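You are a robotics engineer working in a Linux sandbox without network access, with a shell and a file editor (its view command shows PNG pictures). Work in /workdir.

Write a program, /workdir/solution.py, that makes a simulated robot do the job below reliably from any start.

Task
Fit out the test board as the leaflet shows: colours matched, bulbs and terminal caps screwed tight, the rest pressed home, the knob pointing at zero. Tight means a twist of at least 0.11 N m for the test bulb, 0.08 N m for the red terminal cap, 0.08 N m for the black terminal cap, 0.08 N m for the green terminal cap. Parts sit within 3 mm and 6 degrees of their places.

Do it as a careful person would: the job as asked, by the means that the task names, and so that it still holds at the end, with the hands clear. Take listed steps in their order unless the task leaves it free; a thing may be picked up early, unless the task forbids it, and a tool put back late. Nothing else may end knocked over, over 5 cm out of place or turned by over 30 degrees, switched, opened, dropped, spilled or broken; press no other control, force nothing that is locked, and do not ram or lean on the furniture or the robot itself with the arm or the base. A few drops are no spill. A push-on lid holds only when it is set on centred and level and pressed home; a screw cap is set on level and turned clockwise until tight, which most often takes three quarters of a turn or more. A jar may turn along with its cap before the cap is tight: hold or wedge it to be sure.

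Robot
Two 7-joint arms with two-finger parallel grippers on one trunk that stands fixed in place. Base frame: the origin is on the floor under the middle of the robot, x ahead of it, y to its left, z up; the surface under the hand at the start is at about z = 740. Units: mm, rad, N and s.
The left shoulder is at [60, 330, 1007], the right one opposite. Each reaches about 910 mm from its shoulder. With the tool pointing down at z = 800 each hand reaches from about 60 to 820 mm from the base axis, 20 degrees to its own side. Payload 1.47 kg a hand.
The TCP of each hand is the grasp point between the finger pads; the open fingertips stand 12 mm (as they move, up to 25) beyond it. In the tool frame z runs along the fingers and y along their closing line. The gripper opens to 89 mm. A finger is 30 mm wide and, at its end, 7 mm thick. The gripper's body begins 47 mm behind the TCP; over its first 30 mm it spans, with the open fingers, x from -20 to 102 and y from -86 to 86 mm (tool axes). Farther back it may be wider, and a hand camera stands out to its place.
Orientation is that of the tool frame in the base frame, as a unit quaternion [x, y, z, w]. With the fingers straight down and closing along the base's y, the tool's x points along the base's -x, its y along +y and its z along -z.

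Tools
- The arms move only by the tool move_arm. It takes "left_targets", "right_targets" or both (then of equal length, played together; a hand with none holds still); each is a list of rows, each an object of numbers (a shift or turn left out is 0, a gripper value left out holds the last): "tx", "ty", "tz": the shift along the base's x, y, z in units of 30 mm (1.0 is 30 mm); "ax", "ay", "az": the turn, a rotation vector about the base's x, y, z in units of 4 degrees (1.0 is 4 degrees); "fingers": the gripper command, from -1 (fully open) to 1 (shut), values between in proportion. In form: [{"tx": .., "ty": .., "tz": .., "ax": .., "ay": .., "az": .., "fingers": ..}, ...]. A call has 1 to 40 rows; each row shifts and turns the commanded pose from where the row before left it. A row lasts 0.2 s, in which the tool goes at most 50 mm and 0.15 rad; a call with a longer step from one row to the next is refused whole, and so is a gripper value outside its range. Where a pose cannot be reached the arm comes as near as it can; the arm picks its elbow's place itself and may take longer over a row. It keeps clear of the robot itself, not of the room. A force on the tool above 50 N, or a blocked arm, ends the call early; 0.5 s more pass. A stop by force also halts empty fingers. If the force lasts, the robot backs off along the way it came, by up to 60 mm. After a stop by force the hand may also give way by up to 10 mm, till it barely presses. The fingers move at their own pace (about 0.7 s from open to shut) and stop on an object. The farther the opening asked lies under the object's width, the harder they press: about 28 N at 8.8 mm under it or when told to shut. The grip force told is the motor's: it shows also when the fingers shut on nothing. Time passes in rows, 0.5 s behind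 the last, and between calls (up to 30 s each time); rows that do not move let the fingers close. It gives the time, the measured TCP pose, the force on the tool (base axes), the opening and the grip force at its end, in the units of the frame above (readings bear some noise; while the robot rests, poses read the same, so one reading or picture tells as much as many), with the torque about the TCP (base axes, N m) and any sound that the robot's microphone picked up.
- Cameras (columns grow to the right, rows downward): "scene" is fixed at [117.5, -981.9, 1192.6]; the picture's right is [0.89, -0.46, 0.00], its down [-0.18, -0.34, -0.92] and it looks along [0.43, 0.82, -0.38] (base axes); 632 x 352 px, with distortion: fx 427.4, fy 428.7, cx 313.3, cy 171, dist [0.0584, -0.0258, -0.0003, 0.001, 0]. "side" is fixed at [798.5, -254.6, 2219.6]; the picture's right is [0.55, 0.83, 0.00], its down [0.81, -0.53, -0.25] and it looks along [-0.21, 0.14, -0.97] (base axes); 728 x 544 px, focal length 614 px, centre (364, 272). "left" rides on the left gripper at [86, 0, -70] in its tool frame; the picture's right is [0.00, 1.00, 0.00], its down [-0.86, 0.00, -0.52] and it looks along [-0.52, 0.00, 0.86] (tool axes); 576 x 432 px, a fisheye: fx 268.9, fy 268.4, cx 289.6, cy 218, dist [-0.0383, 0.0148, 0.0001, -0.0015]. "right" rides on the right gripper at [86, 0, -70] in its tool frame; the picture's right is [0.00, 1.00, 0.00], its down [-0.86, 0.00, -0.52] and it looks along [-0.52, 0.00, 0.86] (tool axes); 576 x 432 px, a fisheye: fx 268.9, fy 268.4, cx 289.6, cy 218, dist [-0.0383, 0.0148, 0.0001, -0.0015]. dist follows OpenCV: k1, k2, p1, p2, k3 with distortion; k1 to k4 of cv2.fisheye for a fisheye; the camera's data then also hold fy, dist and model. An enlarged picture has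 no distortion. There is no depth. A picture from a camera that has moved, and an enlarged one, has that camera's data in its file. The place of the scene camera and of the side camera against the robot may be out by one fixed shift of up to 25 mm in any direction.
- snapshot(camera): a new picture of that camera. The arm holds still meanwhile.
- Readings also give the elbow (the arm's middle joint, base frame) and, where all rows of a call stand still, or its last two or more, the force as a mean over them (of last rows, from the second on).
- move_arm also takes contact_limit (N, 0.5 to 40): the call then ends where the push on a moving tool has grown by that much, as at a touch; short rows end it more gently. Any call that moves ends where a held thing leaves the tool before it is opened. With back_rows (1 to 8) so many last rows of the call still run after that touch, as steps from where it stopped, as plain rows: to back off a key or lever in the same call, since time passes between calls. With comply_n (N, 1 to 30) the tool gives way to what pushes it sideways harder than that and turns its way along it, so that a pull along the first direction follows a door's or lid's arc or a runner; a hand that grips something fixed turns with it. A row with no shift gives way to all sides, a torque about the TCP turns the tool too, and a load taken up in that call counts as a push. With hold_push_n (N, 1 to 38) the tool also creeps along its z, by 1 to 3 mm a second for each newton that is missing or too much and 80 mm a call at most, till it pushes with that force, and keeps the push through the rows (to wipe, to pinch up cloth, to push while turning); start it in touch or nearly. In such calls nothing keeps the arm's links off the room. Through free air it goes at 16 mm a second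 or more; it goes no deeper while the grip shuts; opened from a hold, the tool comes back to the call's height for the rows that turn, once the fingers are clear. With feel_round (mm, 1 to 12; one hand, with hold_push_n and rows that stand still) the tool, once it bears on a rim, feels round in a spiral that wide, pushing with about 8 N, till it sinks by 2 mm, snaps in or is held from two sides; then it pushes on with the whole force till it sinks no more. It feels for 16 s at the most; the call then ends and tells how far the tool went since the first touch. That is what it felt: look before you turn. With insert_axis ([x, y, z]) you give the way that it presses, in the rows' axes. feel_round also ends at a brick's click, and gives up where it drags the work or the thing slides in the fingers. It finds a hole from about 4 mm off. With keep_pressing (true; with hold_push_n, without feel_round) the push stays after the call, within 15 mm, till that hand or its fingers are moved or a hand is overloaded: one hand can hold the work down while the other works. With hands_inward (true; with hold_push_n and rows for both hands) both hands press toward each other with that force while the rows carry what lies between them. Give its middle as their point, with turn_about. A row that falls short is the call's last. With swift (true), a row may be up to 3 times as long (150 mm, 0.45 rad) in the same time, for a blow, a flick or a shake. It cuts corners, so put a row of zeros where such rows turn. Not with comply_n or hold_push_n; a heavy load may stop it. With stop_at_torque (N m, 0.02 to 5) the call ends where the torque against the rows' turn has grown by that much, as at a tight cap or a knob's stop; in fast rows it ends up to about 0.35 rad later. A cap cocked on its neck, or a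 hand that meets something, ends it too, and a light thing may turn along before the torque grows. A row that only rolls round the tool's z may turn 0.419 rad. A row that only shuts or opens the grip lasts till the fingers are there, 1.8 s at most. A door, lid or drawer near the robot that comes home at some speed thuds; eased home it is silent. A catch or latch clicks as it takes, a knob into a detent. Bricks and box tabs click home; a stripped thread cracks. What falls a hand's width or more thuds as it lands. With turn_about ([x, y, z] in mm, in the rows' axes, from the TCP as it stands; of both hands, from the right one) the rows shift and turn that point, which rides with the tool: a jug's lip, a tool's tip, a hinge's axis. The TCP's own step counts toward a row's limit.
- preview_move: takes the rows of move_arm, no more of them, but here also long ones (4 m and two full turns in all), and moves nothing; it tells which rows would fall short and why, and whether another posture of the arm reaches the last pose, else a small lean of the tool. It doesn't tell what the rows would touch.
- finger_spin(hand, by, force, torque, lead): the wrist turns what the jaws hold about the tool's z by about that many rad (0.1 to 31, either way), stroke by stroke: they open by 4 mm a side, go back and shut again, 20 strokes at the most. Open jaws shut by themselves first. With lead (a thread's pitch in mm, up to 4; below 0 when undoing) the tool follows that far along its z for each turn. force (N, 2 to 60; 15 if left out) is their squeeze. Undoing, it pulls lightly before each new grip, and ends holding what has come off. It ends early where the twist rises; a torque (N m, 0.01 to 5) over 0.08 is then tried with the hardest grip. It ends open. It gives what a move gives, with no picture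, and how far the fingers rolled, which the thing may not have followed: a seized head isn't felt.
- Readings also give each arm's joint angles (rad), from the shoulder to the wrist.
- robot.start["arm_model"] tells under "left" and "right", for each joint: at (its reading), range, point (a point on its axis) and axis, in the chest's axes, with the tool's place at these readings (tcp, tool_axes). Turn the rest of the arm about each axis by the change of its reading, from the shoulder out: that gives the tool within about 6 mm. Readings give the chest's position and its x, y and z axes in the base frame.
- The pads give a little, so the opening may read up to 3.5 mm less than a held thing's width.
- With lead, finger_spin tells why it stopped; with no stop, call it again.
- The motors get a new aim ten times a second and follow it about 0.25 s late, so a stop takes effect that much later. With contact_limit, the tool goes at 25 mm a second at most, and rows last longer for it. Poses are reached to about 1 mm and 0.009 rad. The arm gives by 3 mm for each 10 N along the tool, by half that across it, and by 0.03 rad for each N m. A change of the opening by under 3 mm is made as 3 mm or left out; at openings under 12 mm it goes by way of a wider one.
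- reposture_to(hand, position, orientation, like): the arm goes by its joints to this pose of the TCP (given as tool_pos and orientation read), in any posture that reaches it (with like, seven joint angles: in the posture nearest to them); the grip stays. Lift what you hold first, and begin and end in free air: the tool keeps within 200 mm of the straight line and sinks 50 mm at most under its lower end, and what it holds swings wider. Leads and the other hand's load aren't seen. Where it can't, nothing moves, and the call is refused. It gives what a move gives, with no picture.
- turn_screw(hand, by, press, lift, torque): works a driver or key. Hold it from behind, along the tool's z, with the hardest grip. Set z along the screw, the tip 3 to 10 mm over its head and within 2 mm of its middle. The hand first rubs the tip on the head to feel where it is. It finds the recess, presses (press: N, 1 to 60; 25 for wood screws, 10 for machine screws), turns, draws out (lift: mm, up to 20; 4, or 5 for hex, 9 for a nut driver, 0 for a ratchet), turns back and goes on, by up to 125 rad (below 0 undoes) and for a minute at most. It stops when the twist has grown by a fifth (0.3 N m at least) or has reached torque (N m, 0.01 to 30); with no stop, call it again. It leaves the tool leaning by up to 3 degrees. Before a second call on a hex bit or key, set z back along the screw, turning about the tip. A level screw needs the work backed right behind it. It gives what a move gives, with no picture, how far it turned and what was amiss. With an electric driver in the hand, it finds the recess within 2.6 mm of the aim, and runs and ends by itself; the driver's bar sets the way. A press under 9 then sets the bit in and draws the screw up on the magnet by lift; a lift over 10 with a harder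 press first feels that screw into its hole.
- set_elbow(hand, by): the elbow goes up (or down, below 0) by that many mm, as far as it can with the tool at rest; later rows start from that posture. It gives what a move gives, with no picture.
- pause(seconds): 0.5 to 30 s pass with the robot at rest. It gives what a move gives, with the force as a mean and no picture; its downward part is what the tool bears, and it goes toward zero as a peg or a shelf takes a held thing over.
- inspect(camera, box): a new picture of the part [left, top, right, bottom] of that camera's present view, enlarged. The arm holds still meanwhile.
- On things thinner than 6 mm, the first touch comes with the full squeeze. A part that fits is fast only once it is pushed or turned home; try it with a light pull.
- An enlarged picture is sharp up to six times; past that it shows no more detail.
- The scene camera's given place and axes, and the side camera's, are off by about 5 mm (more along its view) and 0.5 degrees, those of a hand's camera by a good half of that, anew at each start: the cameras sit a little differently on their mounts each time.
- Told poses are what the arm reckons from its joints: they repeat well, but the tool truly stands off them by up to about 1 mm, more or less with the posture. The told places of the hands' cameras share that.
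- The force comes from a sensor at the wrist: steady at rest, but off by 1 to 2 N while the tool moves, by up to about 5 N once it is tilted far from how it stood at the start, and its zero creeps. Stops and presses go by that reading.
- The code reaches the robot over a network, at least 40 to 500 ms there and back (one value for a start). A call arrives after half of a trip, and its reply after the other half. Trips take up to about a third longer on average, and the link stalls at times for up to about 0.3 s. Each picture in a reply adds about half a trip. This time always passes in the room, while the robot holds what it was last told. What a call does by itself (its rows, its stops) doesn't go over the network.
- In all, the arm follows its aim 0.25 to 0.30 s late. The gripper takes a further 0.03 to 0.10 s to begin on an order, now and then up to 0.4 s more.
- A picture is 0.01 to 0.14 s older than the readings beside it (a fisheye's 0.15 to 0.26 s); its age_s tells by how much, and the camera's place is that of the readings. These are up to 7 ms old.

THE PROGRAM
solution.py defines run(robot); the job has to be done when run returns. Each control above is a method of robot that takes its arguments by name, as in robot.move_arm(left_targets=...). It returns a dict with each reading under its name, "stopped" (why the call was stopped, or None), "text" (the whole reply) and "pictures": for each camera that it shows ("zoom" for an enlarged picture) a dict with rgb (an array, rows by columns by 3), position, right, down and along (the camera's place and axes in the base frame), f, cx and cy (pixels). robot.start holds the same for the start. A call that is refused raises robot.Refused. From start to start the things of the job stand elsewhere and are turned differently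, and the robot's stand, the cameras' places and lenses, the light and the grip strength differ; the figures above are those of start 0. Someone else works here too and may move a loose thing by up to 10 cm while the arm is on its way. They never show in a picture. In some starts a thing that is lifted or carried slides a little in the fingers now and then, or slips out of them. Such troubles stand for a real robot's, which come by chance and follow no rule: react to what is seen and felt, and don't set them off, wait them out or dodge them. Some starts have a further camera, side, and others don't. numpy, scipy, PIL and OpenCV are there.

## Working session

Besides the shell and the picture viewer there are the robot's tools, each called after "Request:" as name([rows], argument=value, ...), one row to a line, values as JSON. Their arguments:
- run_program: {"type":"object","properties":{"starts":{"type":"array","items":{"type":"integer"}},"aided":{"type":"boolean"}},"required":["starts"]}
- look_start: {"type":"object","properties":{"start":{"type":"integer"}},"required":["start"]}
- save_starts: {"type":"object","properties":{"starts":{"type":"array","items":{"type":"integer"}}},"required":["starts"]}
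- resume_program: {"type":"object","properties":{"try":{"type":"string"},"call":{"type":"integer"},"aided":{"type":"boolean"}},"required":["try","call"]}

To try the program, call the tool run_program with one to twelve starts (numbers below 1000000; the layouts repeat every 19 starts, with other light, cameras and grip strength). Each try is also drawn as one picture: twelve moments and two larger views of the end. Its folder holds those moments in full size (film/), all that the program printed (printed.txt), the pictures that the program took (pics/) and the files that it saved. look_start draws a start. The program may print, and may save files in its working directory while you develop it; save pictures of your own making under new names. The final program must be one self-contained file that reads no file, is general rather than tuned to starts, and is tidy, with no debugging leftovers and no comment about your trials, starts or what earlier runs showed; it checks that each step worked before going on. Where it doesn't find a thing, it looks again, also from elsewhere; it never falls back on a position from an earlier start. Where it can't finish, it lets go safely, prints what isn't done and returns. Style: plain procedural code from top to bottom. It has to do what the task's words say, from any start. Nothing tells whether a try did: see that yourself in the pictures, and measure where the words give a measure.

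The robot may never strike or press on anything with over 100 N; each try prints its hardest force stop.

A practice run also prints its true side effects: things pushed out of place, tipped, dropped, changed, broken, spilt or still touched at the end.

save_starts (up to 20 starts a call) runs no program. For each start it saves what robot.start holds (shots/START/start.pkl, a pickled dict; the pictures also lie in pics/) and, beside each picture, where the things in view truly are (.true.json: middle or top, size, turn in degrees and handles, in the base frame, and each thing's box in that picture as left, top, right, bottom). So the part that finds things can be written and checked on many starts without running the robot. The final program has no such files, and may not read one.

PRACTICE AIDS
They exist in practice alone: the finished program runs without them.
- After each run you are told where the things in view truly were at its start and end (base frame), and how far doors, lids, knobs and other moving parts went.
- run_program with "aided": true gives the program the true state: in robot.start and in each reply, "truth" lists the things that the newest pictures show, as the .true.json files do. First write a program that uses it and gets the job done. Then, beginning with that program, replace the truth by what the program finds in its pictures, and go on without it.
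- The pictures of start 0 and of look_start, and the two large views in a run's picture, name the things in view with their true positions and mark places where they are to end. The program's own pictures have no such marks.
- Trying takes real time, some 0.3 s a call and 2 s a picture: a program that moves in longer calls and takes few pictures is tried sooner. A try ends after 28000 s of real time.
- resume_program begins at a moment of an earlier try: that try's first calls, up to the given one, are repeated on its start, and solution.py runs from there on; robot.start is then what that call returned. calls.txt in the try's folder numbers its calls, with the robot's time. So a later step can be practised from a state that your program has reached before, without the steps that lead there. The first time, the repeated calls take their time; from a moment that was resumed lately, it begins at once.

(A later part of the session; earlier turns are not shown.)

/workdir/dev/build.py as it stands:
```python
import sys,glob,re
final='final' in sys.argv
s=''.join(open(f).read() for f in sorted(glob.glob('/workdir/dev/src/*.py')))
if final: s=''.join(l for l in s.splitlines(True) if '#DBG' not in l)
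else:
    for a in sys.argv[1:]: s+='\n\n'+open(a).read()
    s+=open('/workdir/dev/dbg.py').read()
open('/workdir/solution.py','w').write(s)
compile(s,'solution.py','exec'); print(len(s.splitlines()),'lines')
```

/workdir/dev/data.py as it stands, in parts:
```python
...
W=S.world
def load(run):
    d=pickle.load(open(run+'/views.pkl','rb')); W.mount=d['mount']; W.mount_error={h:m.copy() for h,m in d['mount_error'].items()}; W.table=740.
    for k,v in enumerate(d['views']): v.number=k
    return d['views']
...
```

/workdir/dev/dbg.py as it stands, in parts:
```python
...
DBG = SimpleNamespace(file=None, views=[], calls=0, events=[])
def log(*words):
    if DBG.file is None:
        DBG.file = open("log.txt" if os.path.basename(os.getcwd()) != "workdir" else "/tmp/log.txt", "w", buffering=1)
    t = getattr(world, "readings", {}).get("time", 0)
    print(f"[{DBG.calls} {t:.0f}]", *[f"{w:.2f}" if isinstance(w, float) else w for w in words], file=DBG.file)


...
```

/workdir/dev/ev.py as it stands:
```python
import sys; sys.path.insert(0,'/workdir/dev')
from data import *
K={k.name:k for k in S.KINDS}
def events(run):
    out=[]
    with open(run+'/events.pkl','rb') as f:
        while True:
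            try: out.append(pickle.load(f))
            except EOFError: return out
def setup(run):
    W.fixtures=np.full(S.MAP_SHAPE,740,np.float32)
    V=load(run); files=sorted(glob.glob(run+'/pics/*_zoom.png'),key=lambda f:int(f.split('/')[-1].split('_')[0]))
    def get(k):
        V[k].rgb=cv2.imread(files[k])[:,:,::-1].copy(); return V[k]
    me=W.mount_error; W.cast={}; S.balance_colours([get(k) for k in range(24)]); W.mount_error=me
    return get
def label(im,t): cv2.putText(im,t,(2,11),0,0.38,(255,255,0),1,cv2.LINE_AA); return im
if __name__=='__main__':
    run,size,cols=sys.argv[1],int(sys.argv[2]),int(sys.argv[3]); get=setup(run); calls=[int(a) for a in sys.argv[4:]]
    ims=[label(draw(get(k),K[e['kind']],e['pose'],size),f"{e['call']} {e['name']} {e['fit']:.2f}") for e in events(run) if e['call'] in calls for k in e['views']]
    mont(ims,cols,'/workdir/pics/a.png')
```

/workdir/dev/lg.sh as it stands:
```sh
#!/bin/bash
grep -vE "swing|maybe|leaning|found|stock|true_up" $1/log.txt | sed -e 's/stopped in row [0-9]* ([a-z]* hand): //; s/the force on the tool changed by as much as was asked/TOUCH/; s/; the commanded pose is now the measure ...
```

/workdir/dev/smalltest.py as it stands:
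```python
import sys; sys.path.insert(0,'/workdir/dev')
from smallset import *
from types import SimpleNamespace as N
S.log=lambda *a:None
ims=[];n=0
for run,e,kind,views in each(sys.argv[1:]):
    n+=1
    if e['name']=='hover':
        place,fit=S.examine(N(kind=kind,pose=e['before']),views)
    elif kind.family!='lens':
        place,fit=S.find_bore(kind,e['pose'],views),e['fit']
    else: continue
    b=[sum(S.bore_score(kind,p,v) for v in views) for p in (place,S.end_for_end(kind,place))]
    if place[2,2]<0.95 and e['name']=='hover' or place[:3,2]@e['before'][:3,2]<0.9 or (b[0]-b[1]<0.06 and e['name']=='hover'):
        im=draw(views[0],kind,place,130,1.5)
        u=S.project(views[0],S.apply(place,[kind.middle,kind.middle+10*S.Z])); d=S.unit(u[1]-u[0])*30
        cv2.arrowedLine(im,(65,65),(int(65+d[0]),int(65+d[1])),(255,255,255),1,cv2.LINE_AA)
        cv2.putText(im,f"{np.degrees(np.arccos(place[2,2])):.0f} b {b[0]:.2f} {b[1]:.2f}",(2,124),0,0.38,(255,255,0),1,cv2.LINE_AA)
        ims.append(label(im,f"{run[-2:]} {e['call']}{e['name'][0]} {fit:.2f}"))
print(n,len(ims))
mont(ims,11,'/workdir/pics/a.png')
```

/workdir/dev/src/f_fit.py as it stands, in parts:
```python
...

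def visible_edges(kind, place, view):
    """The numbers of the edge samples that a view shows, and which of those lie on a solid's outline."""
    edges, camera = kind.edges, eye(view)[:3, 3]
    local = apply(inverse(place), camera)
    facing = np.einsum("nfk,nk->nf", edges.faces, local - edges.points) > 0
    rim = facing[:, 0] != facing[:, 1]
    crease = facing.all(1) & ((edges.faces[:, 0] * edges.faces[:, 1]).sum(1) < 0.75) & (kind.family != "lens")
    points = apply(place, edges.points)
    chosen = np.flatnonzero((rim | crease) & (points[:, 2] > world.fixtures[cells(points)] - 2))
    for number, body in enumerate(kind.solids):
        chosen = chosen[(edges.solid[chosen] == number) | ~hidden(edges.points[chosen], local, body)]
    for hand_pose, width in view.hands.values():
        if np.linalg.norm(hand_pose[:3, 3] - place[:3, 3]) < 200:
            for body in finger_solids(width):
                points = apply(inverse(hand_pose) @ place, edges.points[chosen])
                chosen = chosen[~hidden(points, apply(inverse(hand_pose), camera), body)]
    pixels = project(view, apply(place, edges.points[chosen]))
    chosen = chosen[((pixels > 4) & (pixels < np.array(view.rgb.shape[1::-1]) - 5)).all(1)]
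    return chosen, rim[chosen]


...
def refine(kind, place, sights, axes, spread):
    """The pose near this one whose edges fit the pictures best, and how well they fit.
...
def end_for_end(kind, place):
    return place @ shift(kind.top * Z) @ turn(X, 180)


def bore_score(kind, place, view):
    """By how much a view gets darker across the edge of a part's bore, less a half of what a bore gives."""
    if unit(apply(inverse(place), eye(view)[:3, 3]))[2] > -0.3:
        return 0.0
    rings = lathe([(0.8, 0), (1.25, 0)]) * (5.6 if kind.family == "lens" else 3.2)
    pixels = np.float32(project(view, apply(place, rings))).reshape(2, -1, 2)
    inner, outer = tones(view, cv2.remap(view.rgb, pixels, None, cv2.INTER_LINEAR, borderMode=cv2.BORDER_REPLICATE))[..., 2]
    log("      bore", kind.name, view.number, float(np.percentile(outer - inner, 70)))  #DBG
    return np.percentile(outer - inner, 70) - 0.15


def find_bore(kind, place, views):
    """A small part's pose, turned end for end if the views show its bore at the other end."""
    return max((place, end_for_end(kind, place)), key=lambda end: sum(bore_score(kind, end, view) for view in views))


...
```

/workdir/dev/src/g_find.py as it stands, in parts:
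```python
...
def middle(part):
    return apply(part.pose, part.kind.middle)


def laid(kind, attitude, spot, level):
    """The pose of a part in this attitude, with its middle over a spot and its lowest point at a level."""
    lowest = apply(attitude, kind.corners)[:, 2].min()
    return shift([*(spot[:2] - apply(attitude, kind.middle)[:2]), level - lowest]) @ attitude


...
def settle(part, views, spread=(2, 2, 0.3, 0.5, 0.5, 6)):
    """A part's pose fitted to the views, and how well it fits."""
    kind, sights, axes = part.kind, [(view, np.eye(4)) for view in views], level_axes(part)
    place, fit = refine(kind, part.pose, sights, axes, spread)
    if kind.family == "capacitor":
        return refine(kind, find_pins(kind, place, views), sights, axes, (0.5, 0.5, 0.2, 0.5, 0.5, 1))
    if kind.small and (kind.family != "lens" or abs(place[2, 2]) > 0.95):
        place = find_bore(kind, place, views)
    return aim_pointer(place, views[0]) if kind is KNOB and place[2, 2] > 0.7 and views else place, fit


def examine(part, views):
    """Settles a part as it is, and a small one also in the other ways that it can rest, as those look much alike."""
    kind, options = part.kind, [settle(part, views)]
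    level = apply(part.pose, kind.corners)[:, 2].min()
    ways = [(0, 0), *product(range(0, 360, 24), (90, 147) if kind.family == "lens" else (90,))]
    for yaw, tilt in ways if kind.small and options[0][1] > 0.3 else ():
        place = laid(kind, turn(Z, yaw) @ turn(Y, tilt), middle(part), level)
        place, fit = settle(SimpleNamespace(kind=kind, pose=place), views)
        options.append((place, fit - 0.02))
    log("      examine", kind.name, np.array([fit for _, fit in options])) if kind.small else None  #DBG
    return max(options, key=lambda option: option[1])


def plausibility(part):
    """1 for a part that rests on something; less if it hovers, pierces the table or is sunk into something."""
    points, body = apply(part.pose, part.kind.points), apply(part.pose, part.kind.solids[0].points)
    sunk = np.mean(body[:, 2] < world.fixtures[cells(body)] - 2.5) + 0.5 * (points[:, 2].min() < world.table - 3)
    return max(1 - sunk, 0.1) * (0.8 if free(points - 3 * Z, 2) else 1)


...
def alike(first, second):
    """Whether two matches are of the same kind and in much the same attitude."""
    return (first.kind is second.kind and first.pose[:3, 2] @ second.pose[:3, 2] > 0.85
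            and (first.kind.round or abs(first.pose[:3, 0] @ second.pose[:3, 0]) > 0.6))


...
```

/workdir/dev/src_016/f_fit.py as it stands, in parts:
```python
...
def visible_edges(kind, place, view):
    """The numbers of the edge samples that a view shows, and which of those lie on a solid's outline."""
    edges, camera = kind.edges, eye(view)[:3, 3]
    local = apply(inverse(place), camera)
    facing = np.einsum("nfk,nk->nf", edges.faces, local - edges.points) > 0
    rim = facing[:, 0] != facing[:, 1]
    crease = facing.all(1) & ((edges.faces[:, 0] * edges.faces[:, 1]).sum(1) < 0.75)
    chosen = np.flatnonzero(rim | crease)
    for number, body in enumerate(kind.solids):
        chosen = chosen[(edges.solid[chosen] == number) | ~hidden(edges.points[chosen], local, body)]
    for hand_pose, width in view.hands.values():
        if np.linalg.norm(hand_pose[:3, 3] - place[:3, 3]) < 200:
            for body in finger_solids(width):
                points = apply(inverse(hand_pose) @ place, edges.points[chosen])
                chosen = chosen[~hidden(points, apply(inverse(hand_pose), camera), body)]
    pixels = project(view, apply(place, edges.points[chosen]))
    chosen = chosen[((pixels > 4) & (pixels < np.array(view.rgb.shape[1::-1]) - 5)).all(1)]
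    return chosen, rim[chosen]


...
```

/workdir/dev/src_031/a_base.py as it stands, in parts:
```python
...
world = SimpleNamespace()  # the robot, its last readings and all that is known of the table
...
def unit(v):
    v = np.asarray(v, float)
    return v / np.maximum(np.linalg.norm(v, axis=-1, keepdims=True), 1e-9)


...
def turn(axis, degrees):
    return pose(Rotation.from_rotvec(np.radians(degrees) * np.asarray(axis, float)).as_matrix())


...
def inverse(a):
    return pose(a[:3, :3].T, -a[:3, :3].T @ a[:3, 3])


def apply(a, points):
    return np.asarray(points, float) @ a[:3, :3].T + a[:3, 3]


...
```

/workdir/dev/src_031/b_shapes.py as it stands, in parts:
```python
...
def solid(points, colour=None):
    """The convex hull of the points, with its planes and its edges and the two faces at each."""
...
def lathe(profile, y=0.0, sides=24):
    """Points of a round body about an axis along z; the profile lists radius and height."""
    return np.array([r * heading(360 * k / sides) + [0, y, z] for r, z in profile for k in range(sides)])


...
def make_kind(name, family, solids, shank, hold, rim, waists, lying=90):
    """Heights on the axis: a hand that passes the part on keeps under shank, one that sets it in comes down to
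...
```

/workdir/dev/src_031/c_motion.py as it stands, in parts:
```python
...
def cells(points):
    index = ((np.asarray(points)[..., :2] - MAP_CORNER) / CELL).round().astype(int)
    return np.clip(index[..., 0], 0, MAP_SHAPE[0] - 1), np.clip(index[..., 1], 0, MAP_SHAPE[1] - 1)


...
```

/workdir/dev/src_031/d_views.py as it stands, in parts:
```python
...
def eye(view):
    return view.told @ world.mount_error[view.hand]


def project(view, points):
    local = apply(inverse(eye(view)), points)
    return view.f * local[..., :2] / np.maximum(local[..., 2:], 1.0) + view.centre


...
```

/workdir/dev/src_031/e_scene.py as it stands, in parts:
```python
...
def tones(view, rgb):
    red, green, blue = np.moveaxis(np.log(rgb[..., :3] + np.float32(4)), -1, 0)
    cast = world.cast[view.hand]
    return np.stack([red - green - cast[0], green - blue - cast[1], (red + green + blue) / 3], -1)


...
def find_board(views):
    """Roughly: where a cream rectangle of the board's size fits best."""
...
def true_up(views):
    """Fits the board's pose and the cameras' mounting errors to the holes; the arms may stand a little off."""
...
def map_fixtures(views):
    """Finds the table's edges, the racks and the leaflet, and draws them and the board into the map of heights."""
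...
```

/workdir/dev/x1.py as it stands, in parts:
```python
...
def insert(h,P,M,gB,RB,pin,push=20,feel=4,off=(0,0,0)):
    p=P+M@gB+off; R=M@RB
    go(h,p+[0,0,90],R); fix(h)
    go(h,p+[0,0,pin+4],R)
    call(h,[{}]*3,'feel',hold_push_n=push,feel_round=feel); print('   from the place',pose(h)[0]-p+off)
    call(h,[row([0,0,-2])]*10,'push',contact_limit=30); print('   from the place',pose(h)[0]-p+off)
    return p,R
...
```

View /workdir/pics/a.png

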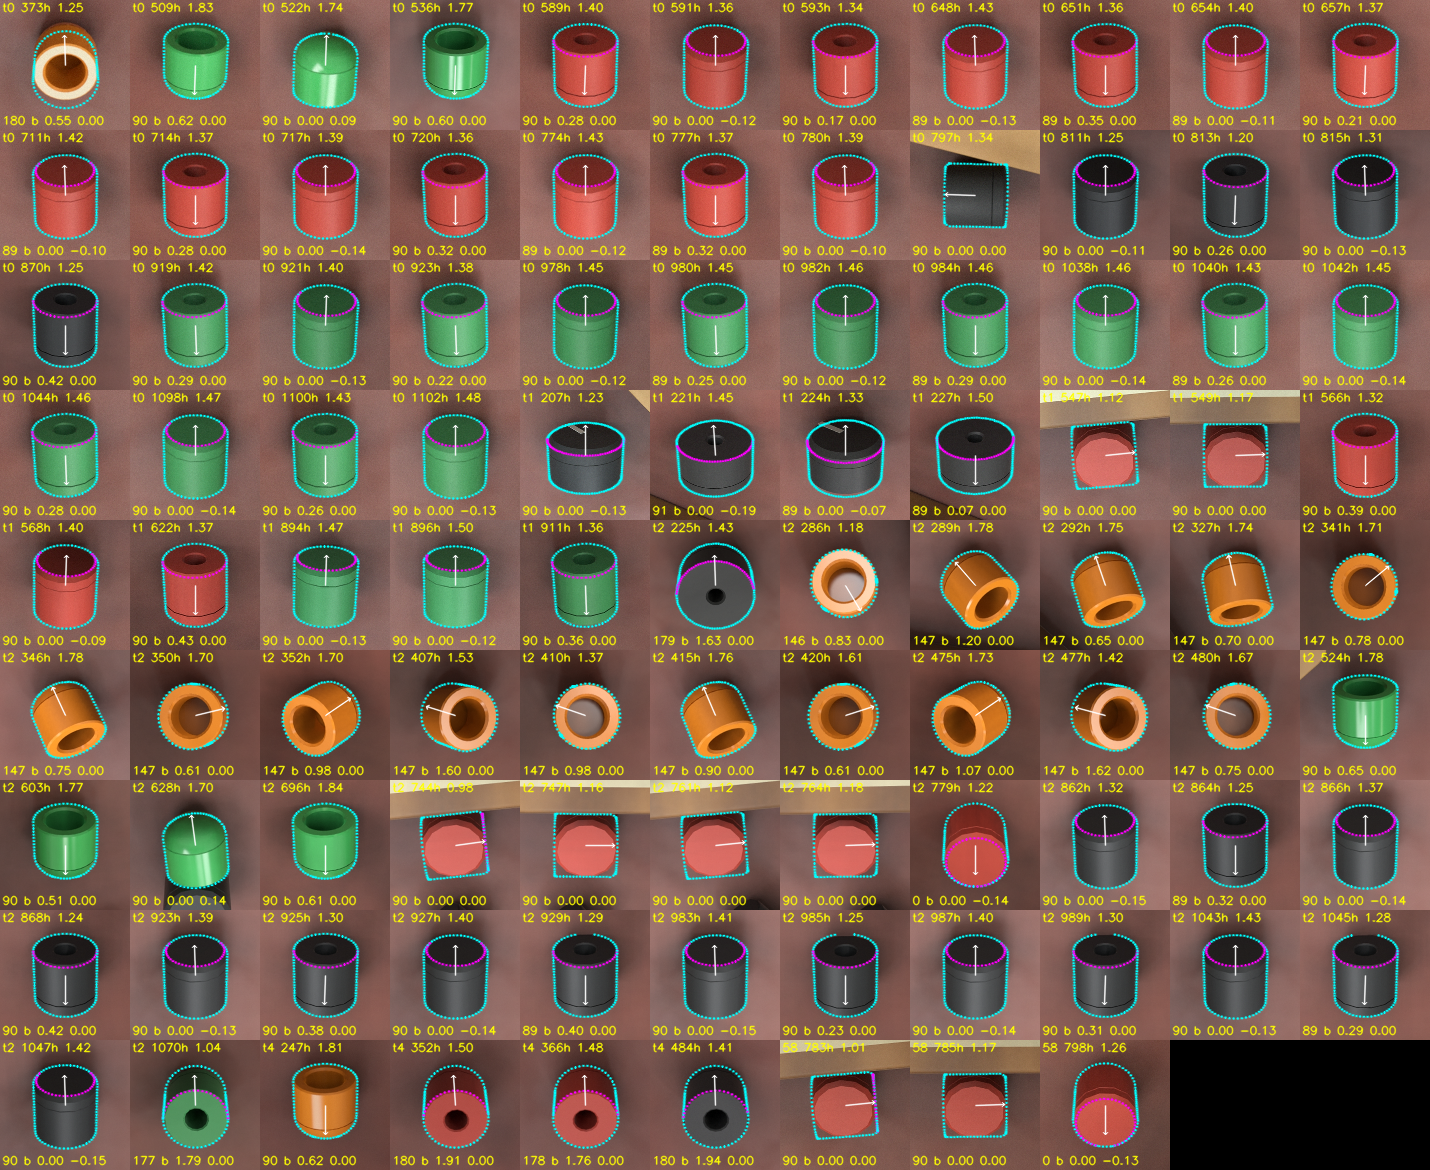

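```bash
cd /workdir && bash dev/lg.sh runs/025_start58 | grep -E "^\[(7[7-9][0-9]|80[0-9]) " | grep -v "bore\|sink" | cut -c1-170; bash dev/lg.sh runs/032_start2 | grep -E "^\[(7[4-8][0-9]) " | grep -v "bore\|sink" | cut -c1-170; python3 dev/ev.py runs/025_start58 400 3 783 785 798
```

```text
[772 1586] right {cl4} [ 600.1 -260.2 817.8] F [-0.3, 0.4, 1.2] w 0.00 TOUCH
[772 1586] touch at 1.81 []
[776 1592] right {} [ 599.1 -260.2 816.3] F [-1.5, 0.1, 19.8] w 0.00 heard: snap
[777 1593] eased [-1.6 -0.1 4.81] F [0.8 0.3 0. ] ['snap']
[780 1597] seated green lens 1.25 [-0.06 -0.43 0.9 ] [-0.17 0.01 0.21]
[780 1597] PICK red terminal cap right axial [ 586.34 -308.29 749.24] cost 3.35 z [ 0. 0. -1.] w 18.70 30.70
[783 1601] examine red terminal cap [0.93 0.91 1.01 0.96 0.44 0.65 0.65 0.45 0.76 1.01 1. 0.42 0.52 0.7 0.6 0.39 0.82]
[783 1601] hover red terminal cap fit 1.05 1.01 moved [ 0.13 -3.7 0.31] [ 0.78 90.26 -0.25]
[783 1601] SETBACK the red terminal cap has to be taken otherwise
[783 1601] PICK red terminal cap right carry [ 586.48 -311.98 749.56] cost 31.24 z [-0. 0. -1.] w 18.00 30.00
[785 1604] examine red terminal cap [1.17 0.95 1.15 0.87 0.43 0.54 0.54 0.47 0.73 0.94 0.9 0.43 0.49 0.55 0.63 0.44 0.82]
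[785 1604] hover red terminal cap fit 1.05 1.17 moved [-0.02 0.6 -0.09] [-0.1 0.07 1.13]
[786 1610] right {cl5} [ 586.8 -311.4 767.6] F [-0.3, 0.4, 0.1] w 30.80 
[789 1614] grip red terminal cap right 1 fit 0.41 foot moved [-0.08 0. -0.71] turned [-0. 0.01 -0. ] 
[789 1614] PUT red terminal cap right [ 457.5 -122.21 749.45] z [ 0. -0. -1.]
[792 1619] grip red terminal cap right 1 fit 0.50 foot moved [-0.05 0. -0.95] turned [-0. -0.14 0. ] 
[793 1624] right {cl4} [ 461.9 -130.1 767.6] F [0.2, 0.4, -0.1] w 18.40 TOUCH
[795 1627] PICK red terminal cap right side [ 462. -130. 749.45] cost 8.17 z [ 0. -0. -1.] w 18.80 36.80
[798 1631] examine red terminal cap [0.99 1.26 0.43 0.64 0.65 0.44 0.92 0.93 0.74 0.46 0.77 0.65 0.45 0.5 0.94 1. 0.6 ]
[798 1631] hover red terminal cap fit 1.05 1.26 moved [ 3.55 1.53 -0.42] [-46.96 -80.78 45.96]
[798 1631] SETBACK the red terminal cap has to be taken otherwise
[798 1631] PICK red terminal cap right axial [ 465.55 -128.47 749.04] cost 0.17 z [ 0. 0.01 -1. ] w 18.70 36.70
[800 1637] examine red terminal cap [1.29 1.24 0.74 0.85 0.75 0.48 0.74 0.79 0.47 0.62 0.87 0.93 0.6 0.5 0.82 0.68 0.49]
[800 1637] hover red terminal cap fit 1.05 1.29 moved [-1.31 -0.41 -0.06] [-0.05 -0.27 0.1 ]
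[801 1642] right {cl5} [ 464. -129. 770.3] F [0.1, 0.7, -0.1] w 37.60 
[803 1646] SET red terminal cap right [ 551.42 -176.46 782.05] cost 0.03
[805 1648] grip red terminal cap right 1 fit 1.06 foot moved [-0.07 -0. 0.53] turned [-0. 0.65 0. ] 
[806 1651] right {cl5} [ 550.9 -176.6 826.5] F [0.1, 0.4, 0.2] w 18.80 
[806 1651] over [-0.51 -0.14 14.02]
[744 1328] examine red terminal cap [0.95 0.93 0.98 0.91 0.42 0.64 0.63 0.46 0.77 0.88 0.85 0.41 0.52 0.64 0.6 0.4 0.8 ]
[744 1328] hover red terminal cap fit 1.09 0.98 moved [ 0.13 -3.66 0.37] [ 0.61 89.96 1.8 ]
[744 1328] SETBACK the red terminal cap has to be taken otherwise
[744 1328] PICK red terminal cap right carry [ 431.21 -312.09 749.52] cost 30.33 z [-0. -0. -1.] w 18.00 36.00
[747 1332] examine red terminal cap [1.15 0.95 1.16 0.86 0.4 0.53 0.53 0.5 0.42 0.88 0.88 0.4 0.45 0.55 0.65 0.45 0.85]
[747 1332] hover red terminal cap fit 1.09 1.16 moved [-0.34 0.76 -0.01] [-0.15 -0.02 -1.03]
[748 1338] right {cl5} [ 430.8 -311.7 769.5] F [-0.9, -0.4, -0.2] w 36.00 
[751 1342] DROP red terminal cap [ 430.9 -311.7 829.1]
[751 1342] SETBACK the red terminal cap was dropped on purpose
[758 1350] examine red terminal cap [1.08 1.06 0.82 0.79 0.76 0.84 0.84 0.8 0.75 0.84 0.83 0.75 0.81 0.89 0.84 0.74 0.81]
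[758 1350] PICK red terminal cap right axial [ 417.79 -308.23 749.01] cost 19.37 z [ 0. -0. -1.] w 18.70 23.70
[761 1355] examine red terminal cap [0.92 0.91 1.12 0.92 0.43 0.62 0.64 0.45 0.78 0.88 0.84 0.38 0.59 0.66 0.59 0.38 0.81]
[761 1355] hover red terminal cap fit 1.08 1.12 moved [ 0.33 -3.64 0.29] [ 0.62 89.93 -0.38]
[761 1355] SETBACK the red terminal cap has to be taken otherwise
[761 1355] PICK red terminal cap right carry [ 418.12 -311.87 749.31] cost 31.30 z [ 0. -0. -1.] w 18.00 36.00
[764 1359] examine red terminal cap [1.18 0.94 1.16 0.88 0.42 0.52 0.53 0.52 0.74 0.91 0.9 0.42 0.51 0.57 0.66 0.45 0.86]
[764 1359] hover red terminal cap fit 1.08 1.18 moved [-0.18 0.57 0.01] [ 0.11 -0.06 0.18]
[765 1364] right {cl5} [ 418.3 -311.8 768.7] F [-0.8, -0.3, -0.2] w 35.70 
[768 1368] grip red terminal cap right 1 fit 0.70 foot moved [-0. 0. -0.7] turned [0. 0.19 0. ] 
[768 1368] PUT red terminal cap right [ 314.21 -106.5 749.29] z [ 0. 0. -1.]
[771 1372] grip red terminal cap right 1 fit 0.82 foot moved [-0.08 0. -1.21] turned [0. 0.21 0. ] 
[772 1376] right {cl4} [ 322.4 -102.4 768.8] F [-0.7, -0.4, -0.2] w 18.70 TOUCH
[774 1379] PICK red terminal cap left side [ 322. -102. 749.29] cost 8.16 z [ 0. 0. -1.] w 18.80 36.80
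[779 1389] examine red terminal cap [0.99 1.22 0.61 0.97 0.96 0.52 0.75 0.84 0.53 0.48 0.95 0.94 0.67 0.44 0.79 0.64 0.39]
[779 1389] hover red terminal cap fit 1.08 1.22 moved [-1.41 3.74 -0.38] [ 22.86 -87.78 -23.89]
[779 1389] SETBACK the red terminal cap has to be taken otherwise
```

View /workdir/pics/a.png

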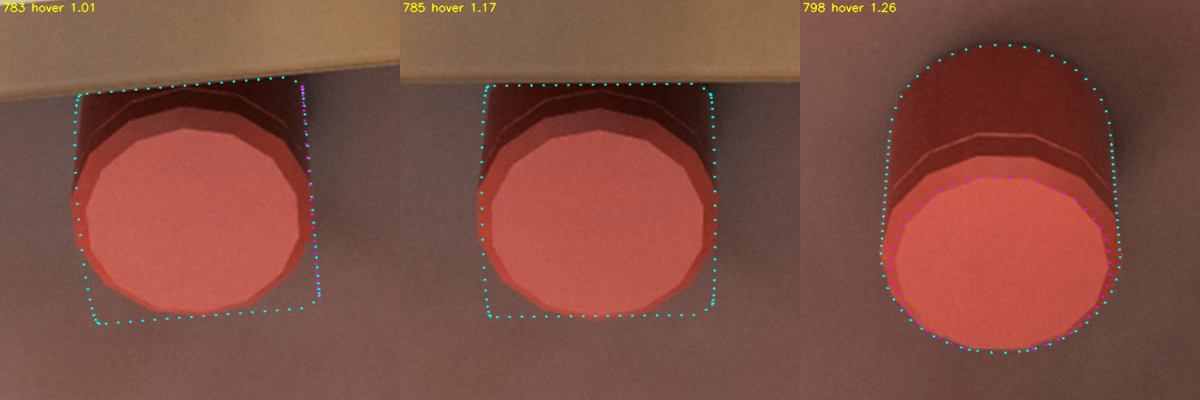

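```bash
cd /workdir && python3 - <<'EOF'
p='dev/src/f_fit.py'; s=open(p).read()
s=s.replace('''    points = apply(place, edges.points)
    chosen = np.flatnonzero((rim | crease) & (points[:, 2] > world.fixtures[cells(points)] - 2))
''','''    chosen = np.flatnonzero(rim | crease)
    rays = apply(place, edges.points[chosen])[:, None] + np.outer(range(0, 45, 3), unit(camera - place[:3, 3]))
    chosen = chosen[(rays[..., 2] > world.fixtures[cells(rays)] - 2).all(1)]
''')
s=s.replace('''    """By how much a view gets darker across the edge of a part's bore, less a half of what a bore gives."""''','''    """By how much a view's brightness changes across the edge of a part's bore, less a half of what a bore gives."""''')
s=s.replace("np.percentile(outer - inner, 70)","np.percentile(np.abs(outer - inner), 70)")
s=s.replace('''    inner, outer = tones(view, cv2.remap(view.rgb, pixels,''','''    smooth = cv2.blur(np.float32(view.rgb), (3, 3))
    inner, outer = tones(view, cv2.remap(smooth, pixels,''')
open(p,'w').write(s)
EOF
python3 dev/build.py
cat > dev/smallset.py <<'EOF'
import sys,os; sys.path.insert(0,'/workdir/dev')
from ev import *
def fixtures(run,get):
    f=run+'/fix.npz'
    if not os.path.exists(f):
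        me={h:m.copy() for h,m in W.mount_error.items()}
        V=[get(k) for k in range(32)]; W.parts=[]; W.held=dict.fromkeys(S.HANDS); W.mount_error={h:np.eye(4) for h in S.HANDS}
        S.find_board(V[:24]); S.true_up(V); S.map_fixtures(V[:24]); W.mount_error=me
        np.savez_compressed(f,f=W.fixtures,b=W.board)
    d=np.load(f); W.fixtures,W.board=d['f'],d['b']; W.table=W.board[2,3]-32
def each(patterns,names=('hover','grip'),small=True):
    for pat in patterns:
        for run in sorted(glob.glob('/workdir/runs/'+pat)):
            get=setup(run); fixtures(run,get)
            for e in events(run):
                if e['name'] in names and (K[e['kind']].small or not small):
                    yield run.split('/')[-1],e,K[e['kind']],[get(k) for k in e['views']]
EOF
cat > dev/boretest.py <<'EOF'
import sys; sys.path.insert(0,'/workdir/dev')
from smallset import *
S.log=lambda *a:None
R={}
for run,e,kind,views in each(sys.argv[1:]):
    if kind.family=='lens' and (e['name']=='grip' or abs(e['pose'][2,2])<0.95): continue
    for v in views:
        b=sum(S.bore_score(kind,p,v) for p in (e['pose'],S.end_for_end(kind,e['pose'])))
        if b: R.setdefault(kind.name,[]).append(round(float(b)+0.15,2))
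for k,v in R.items(): print(k,sorted(v))
EOF
(OMP_NUM_THREADS=1 python3 dev/boretest.py '032_*' '031_*' '025_*') ; OMP_NUM_THREADS=1 python3 dev/smalltest.py '032_*' '031_*' '025_*'
```

```text
2313 lines
knob [0.01, 0.01, 0.01, 0.01, 0.01, 0.02, 0.02, 0.02, 0.02, 0.02, 0.02, 0.02, 0.02, 0.02, 0.02, 0.02, 0.02, 0.02, 0.02, 0.02, 0.02, 0.02, 0.02, 0.02, 0.02, 0.02, 0.02, 0.02, 0.02, 0.03, 0.03, 0.03, 0.03, 0.03, 0.03, 0.03, 0.03, 0.03, 0.03, 0.03, 0.03, 0.03, 0.03, 0.04, 0.04, 0.04, 0.04, 0.04, 0.04, 0.04, 0.04, 0.05, 0.05, 0.05, 0.05, 0.05, 0.05, 0.05, 0.05, 0.05, 0.06, 0.06, 0.06, 0.06, 0.06, 0.06, 0.07, 0.07, 0.22, 0.24, 0.81, 1.04, 1.21, 1.26, 1.8]
orange lens [0.26, 0.27, 0.29, 0.3, 0.31, 0.32, 0.32, 0.33, 0.33, 0.33, 0.33, 0.34, 0.34, 0.36, 0.36, 0.37, 0.38, 0.39, 0.42, 0.43, 0.62, 0.69, 0.74]
green lens [0.14, 0.16, 0.17, 0.17, 0.18, 0.18, 0.18, 0.2, 0.2, 0.2, 0.21, 0.21, 0.21, 0.21, 0.22, 0.23, 0.24, 0.25, 0.26, 0.27, 0.3]
red terminal cap [0.01, 0.01, 0.01, 0.01, 0.01, 0.01, 0.01, 0.01, 0.01, 0.01, 0.01, 0.01, 0.01, 0.01, 0.02, 0.02, 0.02, 0.02, 0.02, 0.02, 0.02, 0.02, 0.03, 0.03, 0.03, 0.03, 0.03, 0.04, 0.04, 0.04, 0.04, 0.04, 0.04, 0.04, 0.04, 0.04, 0.04, 0.04, 0.04, 0.04, 0.04, 0.05, 0.05, 0.05, 0.05, 0.05, 0.05, 0.05, 0.05, 0.05, 0.05, 0.06, 0.06, 0.06, 0.06, 0.06, 0.06, 0.07, 0.07, 0.07, 0.07, 0.07, 0.07, 0.07, 0.07, 0.08, 0.09, 0.09, 0.4, 0.42, 0.46, 0.47, 0.48, 0.48, 0.5, 0.52, 0.55, 0.82, 0.85, 1.03, 1.5, 1.9, 2.07]
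black terminal cap [0.01, 0.01, 0.01, 0.01, 0.01, 0.01, 0.01, 0.01, 0.01, 0.01, 0.01, 0.01, 0.02, 0.02, 0.02, 0.02, 0.02, 0.02, 0.02, 0.02, 0.02, 0.02, 0.02, 0.02, 0.02, 0.02, 0.02, 0.02, 0.02, 0.03, 0.03, 0.03, 0.03, 0.03, 0.04, 0.04, 0.04, 0.04, 0.04, 0.04, 0.04, 0.05, 0.05, 0.05, 0.05, 0.05, 0.05, 0.05, 0.05, 0.06, 0.06, 0.06, 0.06, 0.07, 0.07, 0.07, 0.07, 0.07, 0.07, 0.07, 0.08, 0.08, 0.08, 0.08, 0.08, 0.1, 0.11, 0.43, 0.44, 0.45, 0.47, 0.5, 0.53, 0.55, 0.55, 0.56, 1.0, 1.41, 1.51, 1.61, 2.1]
green terminal cap [0.01, 0.01, 0.01, 0.01, 0.01, 0.01, 0.01, 0.01, 0.01, 0.01, 0.01, 0.01, 0.01, 0.01, 0.01, 0.02, 0.02, 0.02, 0.02, 0.02, 0.02, 0.02, 0.02, 0.02, 0.02, 0.03, 0.03, 0.03, 0.03, 0.03, 0.03, 0.03, 0.03, 0.03, 0.03, 0.03, 0.03, 0.03, 0.04, 0.04, 0.04, 0.04, 0.04, 0.04, 0.04, 0.04, 0.04, 0.05, 0.05, 0.05, 0.05, 0.05, 0.05, 0.05, 0.05, 0.05, 0.05, 0.06, 0.06, 0.06, 0.06, 0.06, 0.06, 0.06, 0.06, 0.06, 0.06, 0.06, 0.06, 0.07, 0.09, 0.37, 0.37, 0.4, 0.4, 0.4, 0.41, 0.43, 0.45, 0.85, 1.15, 1.27, 1.85, 1.89]
471 135
```

View /workdir/pics/a.png

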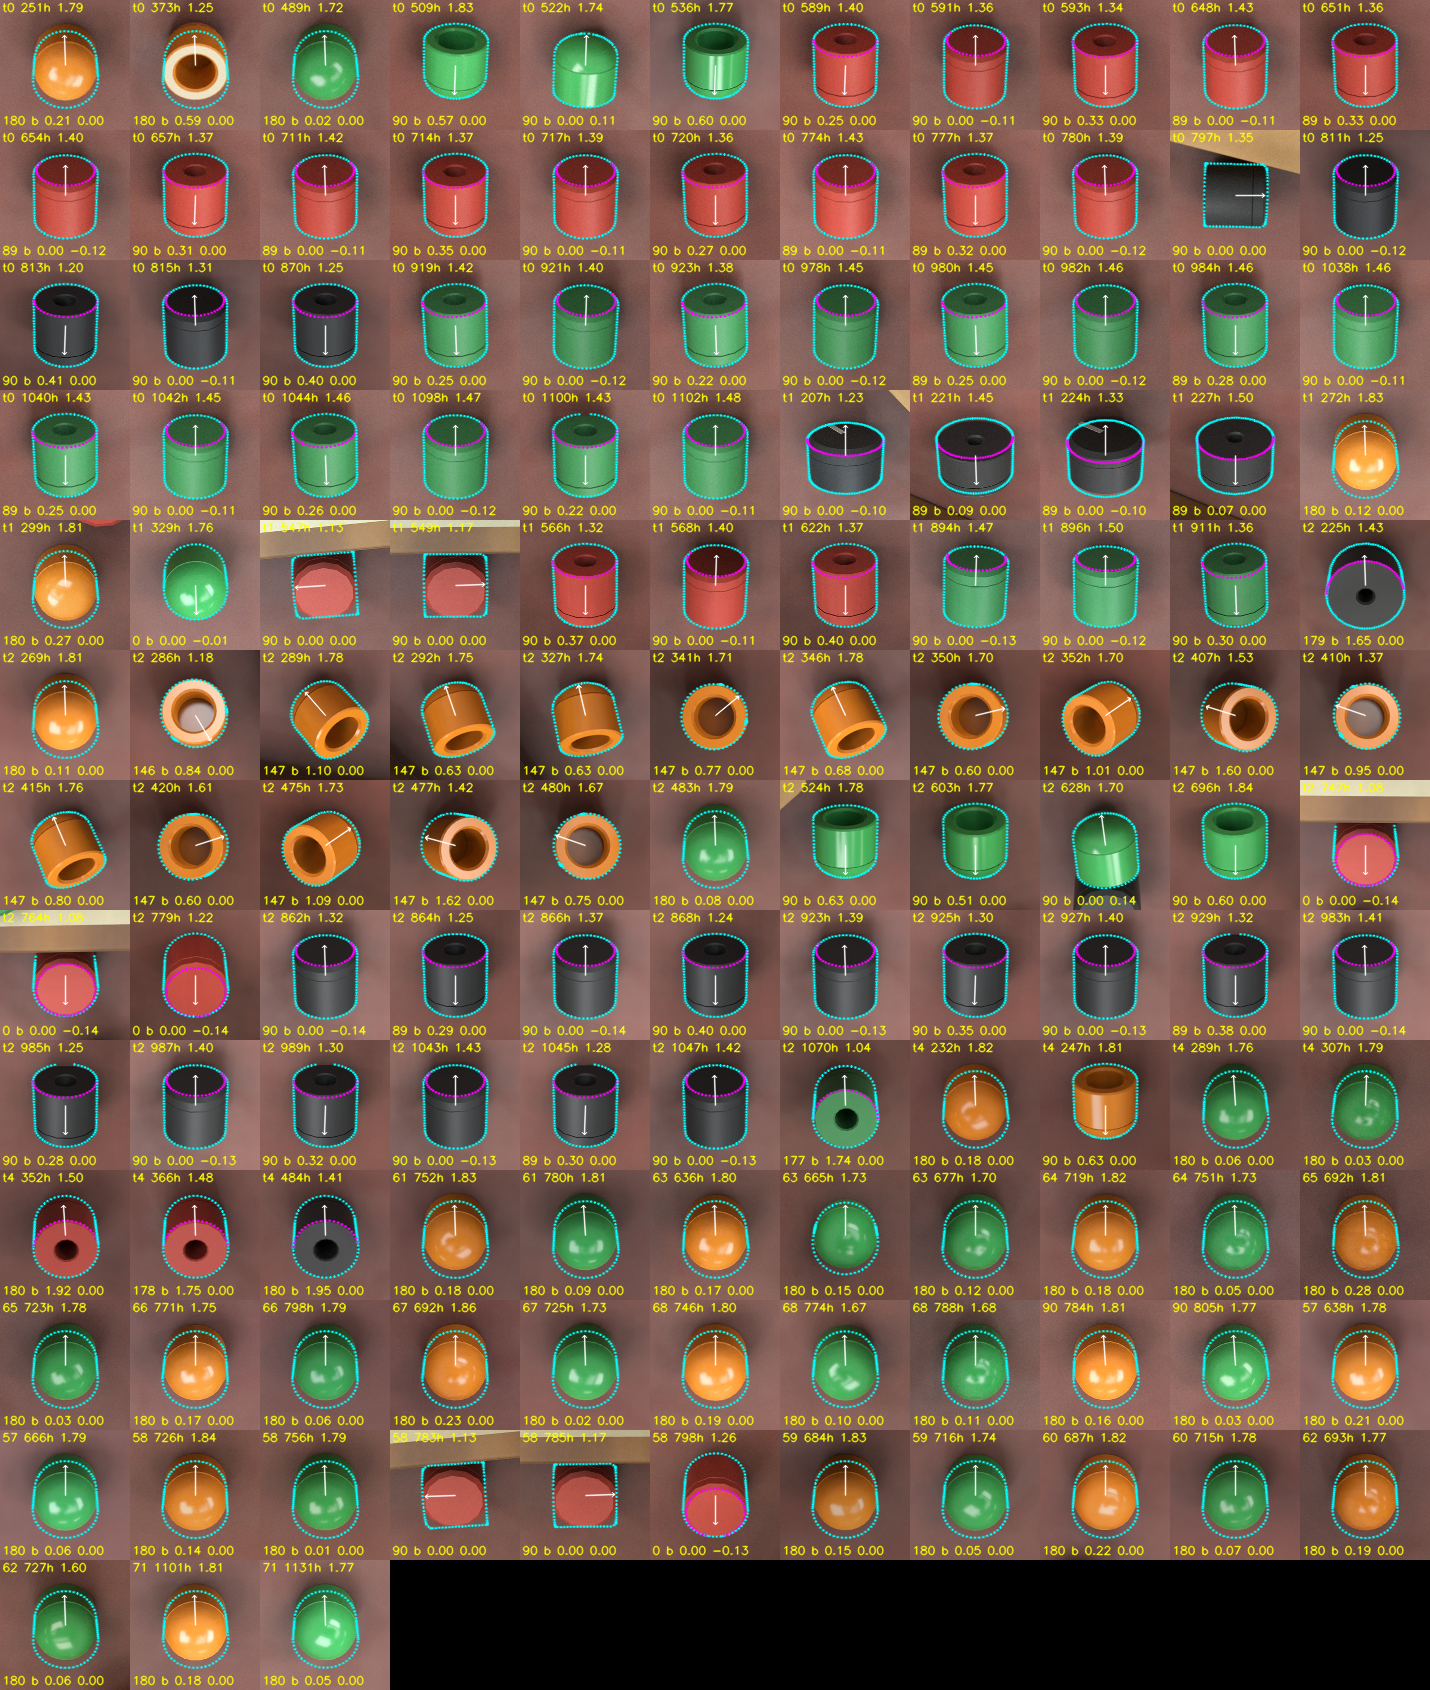

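```bash
cd /workdir && python3 - <<'EOF'
p='dev/src/f_fit.py'; s=open(p).read()
s=s.replace("unit(camera - place[:3, 3]))\n","unit(camera - place[:3, 3]) - 0.2 * Z)\n")
old=s[s.index('def bore_score'):s.index('def find_bore')]
new='''def bore_score(kind, place, view):
    """By how much a view's brightness changes across the edge of a part's bore, less a half of what a bore gives."""
    if unit(apply(inverse(place), eye(view)[:3, 3]))[2] > -0.3:
        return 0.0
    rings = lathe([(0.8, 0), (1.25, 0)]) * (5.6 if kind.family == "lens" else 3.2)
    pixels = np.float32(project(view, apply(place, rings))).reshape(2, -1, 2)
    smooth = cv2.blur(np.float32(view.rgb), (3, 3))
    inner, outer = tones(view, cv2.remap(smooth, pixels, None, cv2.INTER_LINEAR, borderMode=cv2.BORDER_REPLICATE))[..., 2]
    return np.median(outer - inner) - 0.2 if kind.family == "lens" else np.percentile(np.abs(outer - inner), 70) - 0.16


'''
s=s.replace(old,new)
open(p,'w').write(s)
EOF
python3 dev/build.py
cat > dev/capfit.py <<'EOF'
import sys; sys.path.insert(0,'/workdir/dev')
from smallset import *
from types import SimpleNamespace as N
S.log=lambda *a:None
profiles={'now':[(9.4, 0), (9.4, 17), (8.6, 18)],'a':[(9.4,0),(9.4,17.4),(9.0,18)],'b':[(9.4,0),(9.4,18)],'c':[(9.4,0),(9.4,16),(8.9,18)],'d':[(9.4,0),(9.4,15.5),(8.6,18)],'e':[(9.4,0),(9.4,15.5),(8.6,17.6)],'f':[(9.5,0),(9.5,16),(8.7,18.3)]}
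kinds={(n,c):S.make_kind('x','cap',[S.solid(S.lathe(p),c)],7,5,11.5,[9]) for n,p in profiles.items() for c in ('red','black','green')}
R={}
for run,e,kind,views in each(sys.argv[1:],('hover',)):
    if kind.family!='cap': continue
    for n in profiles:
        R.setdefault((n,e['pose'][2,2]>0.9),[]).append(S.settle(N(kind=kinds[n,kind.colour],pose=S.find_bore(kind,e['pose'],views)),views)[1])
for k,v in sorted(R.items()): print(k,len(v),round(np.mean(v),3),round(np.min(v),3))
EOF
(OMP_NUM_THREADS=1 python3 dev/boretest.py '032_*' '031_*' '025_*' | grep lens) & OMP_NUM_THREADS=1 python3 dev/capfit.py '032_*' '031_*' '025_*'; wait
```

```text
2312 lines
orange lens [-0.55, -0.49, -0.45, -0.4, -0.38, -0.38, -0.36, -0.36, -0.35, -0.35, -0.34, -0.34, -0.33, -0.33, -0.33, -0.32, -0.32, -0.29, -0.29, -0.29, -0.29, -0.19, 0.03]
green lens [-0.31, -0.23, -0.22, -0.22, -0.21, -0.2, -0.2, -0.2, -0.2, -0.2, -0.19, -0.18, -0.17, -0.16, -0.16, -0.15, -0.15, -0.14, -0.14, -0.13, -0.13]
('a', np.False_) 66 1.28 0.829
('a', np.True_) 59 1.103 0.826
('b', np.False_) 66 1.217 0.811
('b', np.True_) 59 1.235 0.928
('c', np.False_) 66 1.297 0.747
('c', np.True_) 59 1.182 0.836
('d', np.False_) 66 1.322 0.824
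('d', np.True_) 59 1.276 0.932
('e', np.False_) 66 1.334 0.734
('e', np.True_) 59 1.23 0.941
('f', np.False_) 66 1.226 0.815
('f', np.True_) 59 1.25 0.92
('now', np.False_) 66 1.337 0.833
('now', np.True_) 59 1.183 0.911
```

```bash
cd /workdir && python3 - <<'EOF'
p='dev/src/f_fit.py'; s=open(p).read()
s=s.replace('''    return np.median(outer - inner) - 0.2 if kind.family == "lens" else np.percentile(np.abs(outer - inner), 70) - 0.16''','''    return np.percentile(outer - inner if kind.family == "lens" else np.abs(outer - inner), 70) - 0.16''')
open(p,'w').write(s)
p='dev/src/b_shapes.py'; s=open(p).read()
s=s.replace("[(9.4, 0), (9.4, 17), (8.6, 18)]","[(9.4, 0), (9.4, 15.5), (8.6, 18)]")
open(p,'w').write(s)
p='dev/src/g_find.py'; s=open(p).read()
s=s.replace('''    if kind.small and (kind.family != "lens" or abs(place[2, 2]) > 0.95):
        place = find_bore(kind, place, views)
''','''    if kind.small and (kind.family != "lens" or abs(place[2, 2]) > 0.95) and find_bore(kind, place, views) is not place:
        place, fit = refine(kind, end_for_end(kind, place), sights, axes, spread)
''')
open(p,'w').write(s)
EOF
python3 dev/build.py
(OMP_NUM_THREADS=1 python3 dev/boretest.py '032_*' '031_*' '025_*' | grep lens) & sed -i 's/if place\[2,2\]<0.95 and e\[.name.\]==.hover. or/if place[2,2]<0.95 and e["name"]=="hover" and (kind.family=="lens" or abs(b[0]-b[1])<0.1) or/; s/or place\[:3,2\]@e\[.before.\]\[:3,2\]<0.9 or/or abs(place[:3,2]@e["before"][:3,2])<0.9 or/' dev/smalltest.py; OMP_NUM_THREADS=1 python3 dev/smalltest.py '032_*' '031_*' '025_*'; wait
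```

```text
2312 lines
orange lens [-0.37, -0.33, -0.27, -0.27, -0.26, -0.26, -0.26, -0.26, -0.24, -0.23, -0.23, -0.22, -0.21, -0.21, -0.2, -0.2, -0.19, -0.18, -0.18, -0.18, -0.02, -0.01, 0.71]
green lens [-0.21, -0.16, -0.14, -0.13, -0.13, -0.13, -0.13, -0.13, -0.13, -0.12, -0.12, -0.1, -0.1, -0.09, -0.09, -0.07, -0.07, -0.07, -0.06, -0.06, -0.05]
471 37
```

View /workdir/pics/a.png

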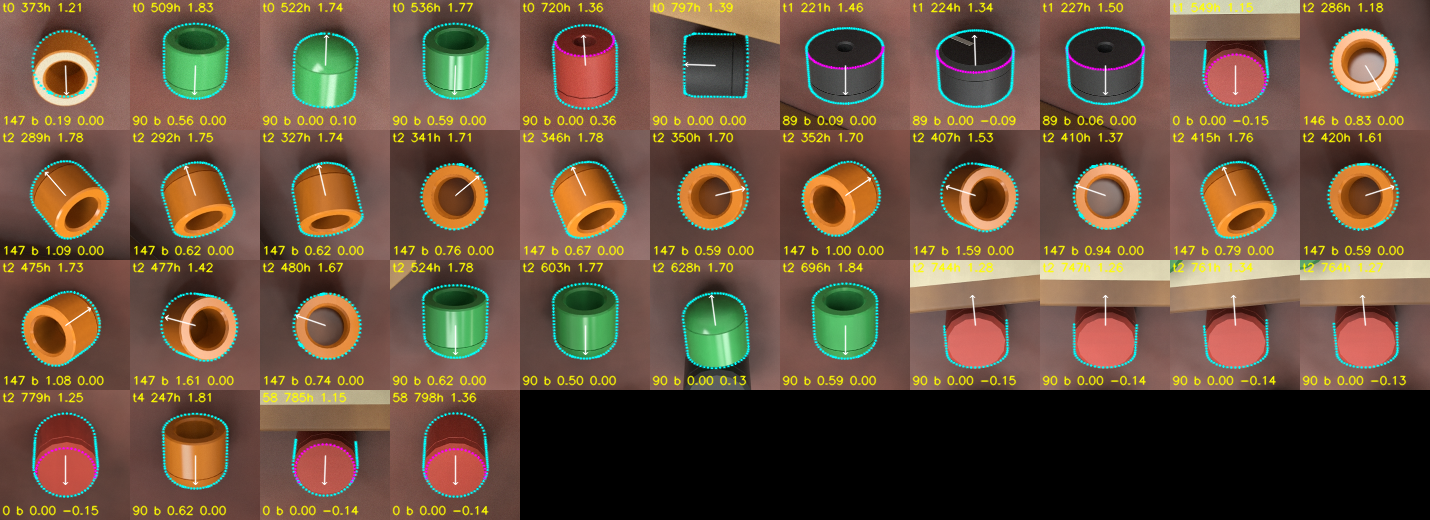

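```bash
cd /workdir && python3 - <<'EOF'
p='dev/src/f_fit.py'; s=open(p).read()
s=s.replace('''    rays = apply(place, edges.points[chosen])[:, None] + np.outer(range(0, 45, 3), unit(camera - place[:3, 3]) - 0.2 * Z)
    chosen = chosen[(rays[..., 2] > world.fixtures[cells(rays)] - 2).all(1)]
''','''    chosen = chosen[in_plain_view(apply(place, edges.points[chosen]), view)]
''')
s=s.replace('''def visible_edges(''','''def in_plain_view(points, view):
    """Which points are surely not hidden by a fixture."""
    rays = points + np.arange(0, 45, 3)[:, None, None] * (unit(eye(view)[:3, 3] - points) - 0.2 * Z)
    return (rays[..., 2] > world.fixtures[cells(rays)] - 2).all(0)


def visible_edges(''')
open(p,'w').write(s)
p='dev/src/g_find.py'; s=open(p).read()
s=s.replace(''' and find_bore(kind, place, views) is not place:
        place, fit = refine(kind, end_for_end(kind, place), sights, axes, spread)
''',''':
        place = find_bore(kind, place, views)
''')
old=s[s.index('def examine'):s.index('def plausibility')]
new='''def examine(part, views):
    """Settles a part as it is, and a small one also in the other ways that it can rest, as those look much alike."""
    kind, corners, options = part.kind, apply(part.pose, part.kind.corners), [settle(part, views)]
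    if not kind.small or options[0][1] < 0.3 or not any(in_plain_view(corners, view).mean() > 0.9 for view in views):
        return options[0]
    for yaw, tilt in [(0, 0), *product(range(0, 360, 24), (90, 147) if kind.family == "lens" else (90,))]:
        place = laid(kind, turn(Z, yaw) @ turn(Y, tilt), middle(part), corners[:, 2].min())
        place, fit = settle(SimpleNamespace(kind=kind, pose=place), views)
        options.append((place, fit - 0.07))
    log("      examine", kind.name, np.array([fit for _, fit in options]))  #DBG
    return settle(SimpleNamespace(kind=kind, pose=max(options, key=lambda option: option[1])[0]), views)


'''
s=s.replace(old,new)
open(p,'w').write(s)
EOF
python3 dev/build.py
OMP_NUM_THREADS=1 python3 dev/smalltest.py '032_*' '031_*' '025_*'; cat dev/evalall.sh; cat dev/evaldet.py
```

```text
2317 lines
471 33
cd /workdir; export OMP_NUM_THREADS=1; python3 dev/evaldet.py  runs/012_start0 runs/012_start2 runs/012_start6 runs/013_start4 runs/013_start8 runs/013_start10 runs/013_start12 runs/013_start14 runs/013_start16 runs/013_start18 > /tmp/e0.txt 2>&1 & python3 dev/evaldet.py  runs/012_start1 runs/012_start3 runs/012_start5 runs/012_start7 runs/012_start9 runs/013_start11 runs/013_start13 runs/013_start15 runs/013_start17 > /tmp/e1.txt 2>&1; wait; cat /tmp/e0.txt /tmp/e1.txt
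import sys; sys.path.insert(0,'/workdir/dev')
from data import *
import time,re
for run in sys.argv[1:]:
    n=int(run.split('start')[-1])
    V=scene(run)[:24]; t=time.time()
    P=S.detect(V,[k for k,_ in S.STEPS],[])
    c=compare(P,n); e=np.array([d for _,d in c])
    print(n,len(P),round(time.time()-t),'median',np.median(e,0).round(1),'bad',[(a,b.round(1).tolist()) for a,b in c if np.abs(b).max()>2],'minfit',[(p.kind.name,round(p.fit,2)) for p in P if p.fit<.7],flush=True)
    pickle.dump(dict(parts=[(p.kind.name,p.pose) for p in P],world={k:getattr(W,k) for k in('board','table','fixtures','racks','clutter','table_top','cast','mount','mount_error')}),open(f'/workdir/dev/scene{n%19}.pkl','wb'))
    mont([draw(S.views_of(V,S.middle(p),p.kind.radius,1)[0],p.kind,p.pose,110) for p in sorted(P,key=lambda p:[k.name for k in S.KINDS].index(p.kind.name))],18,f'/workdir/pics/det{n%19}.png')
```

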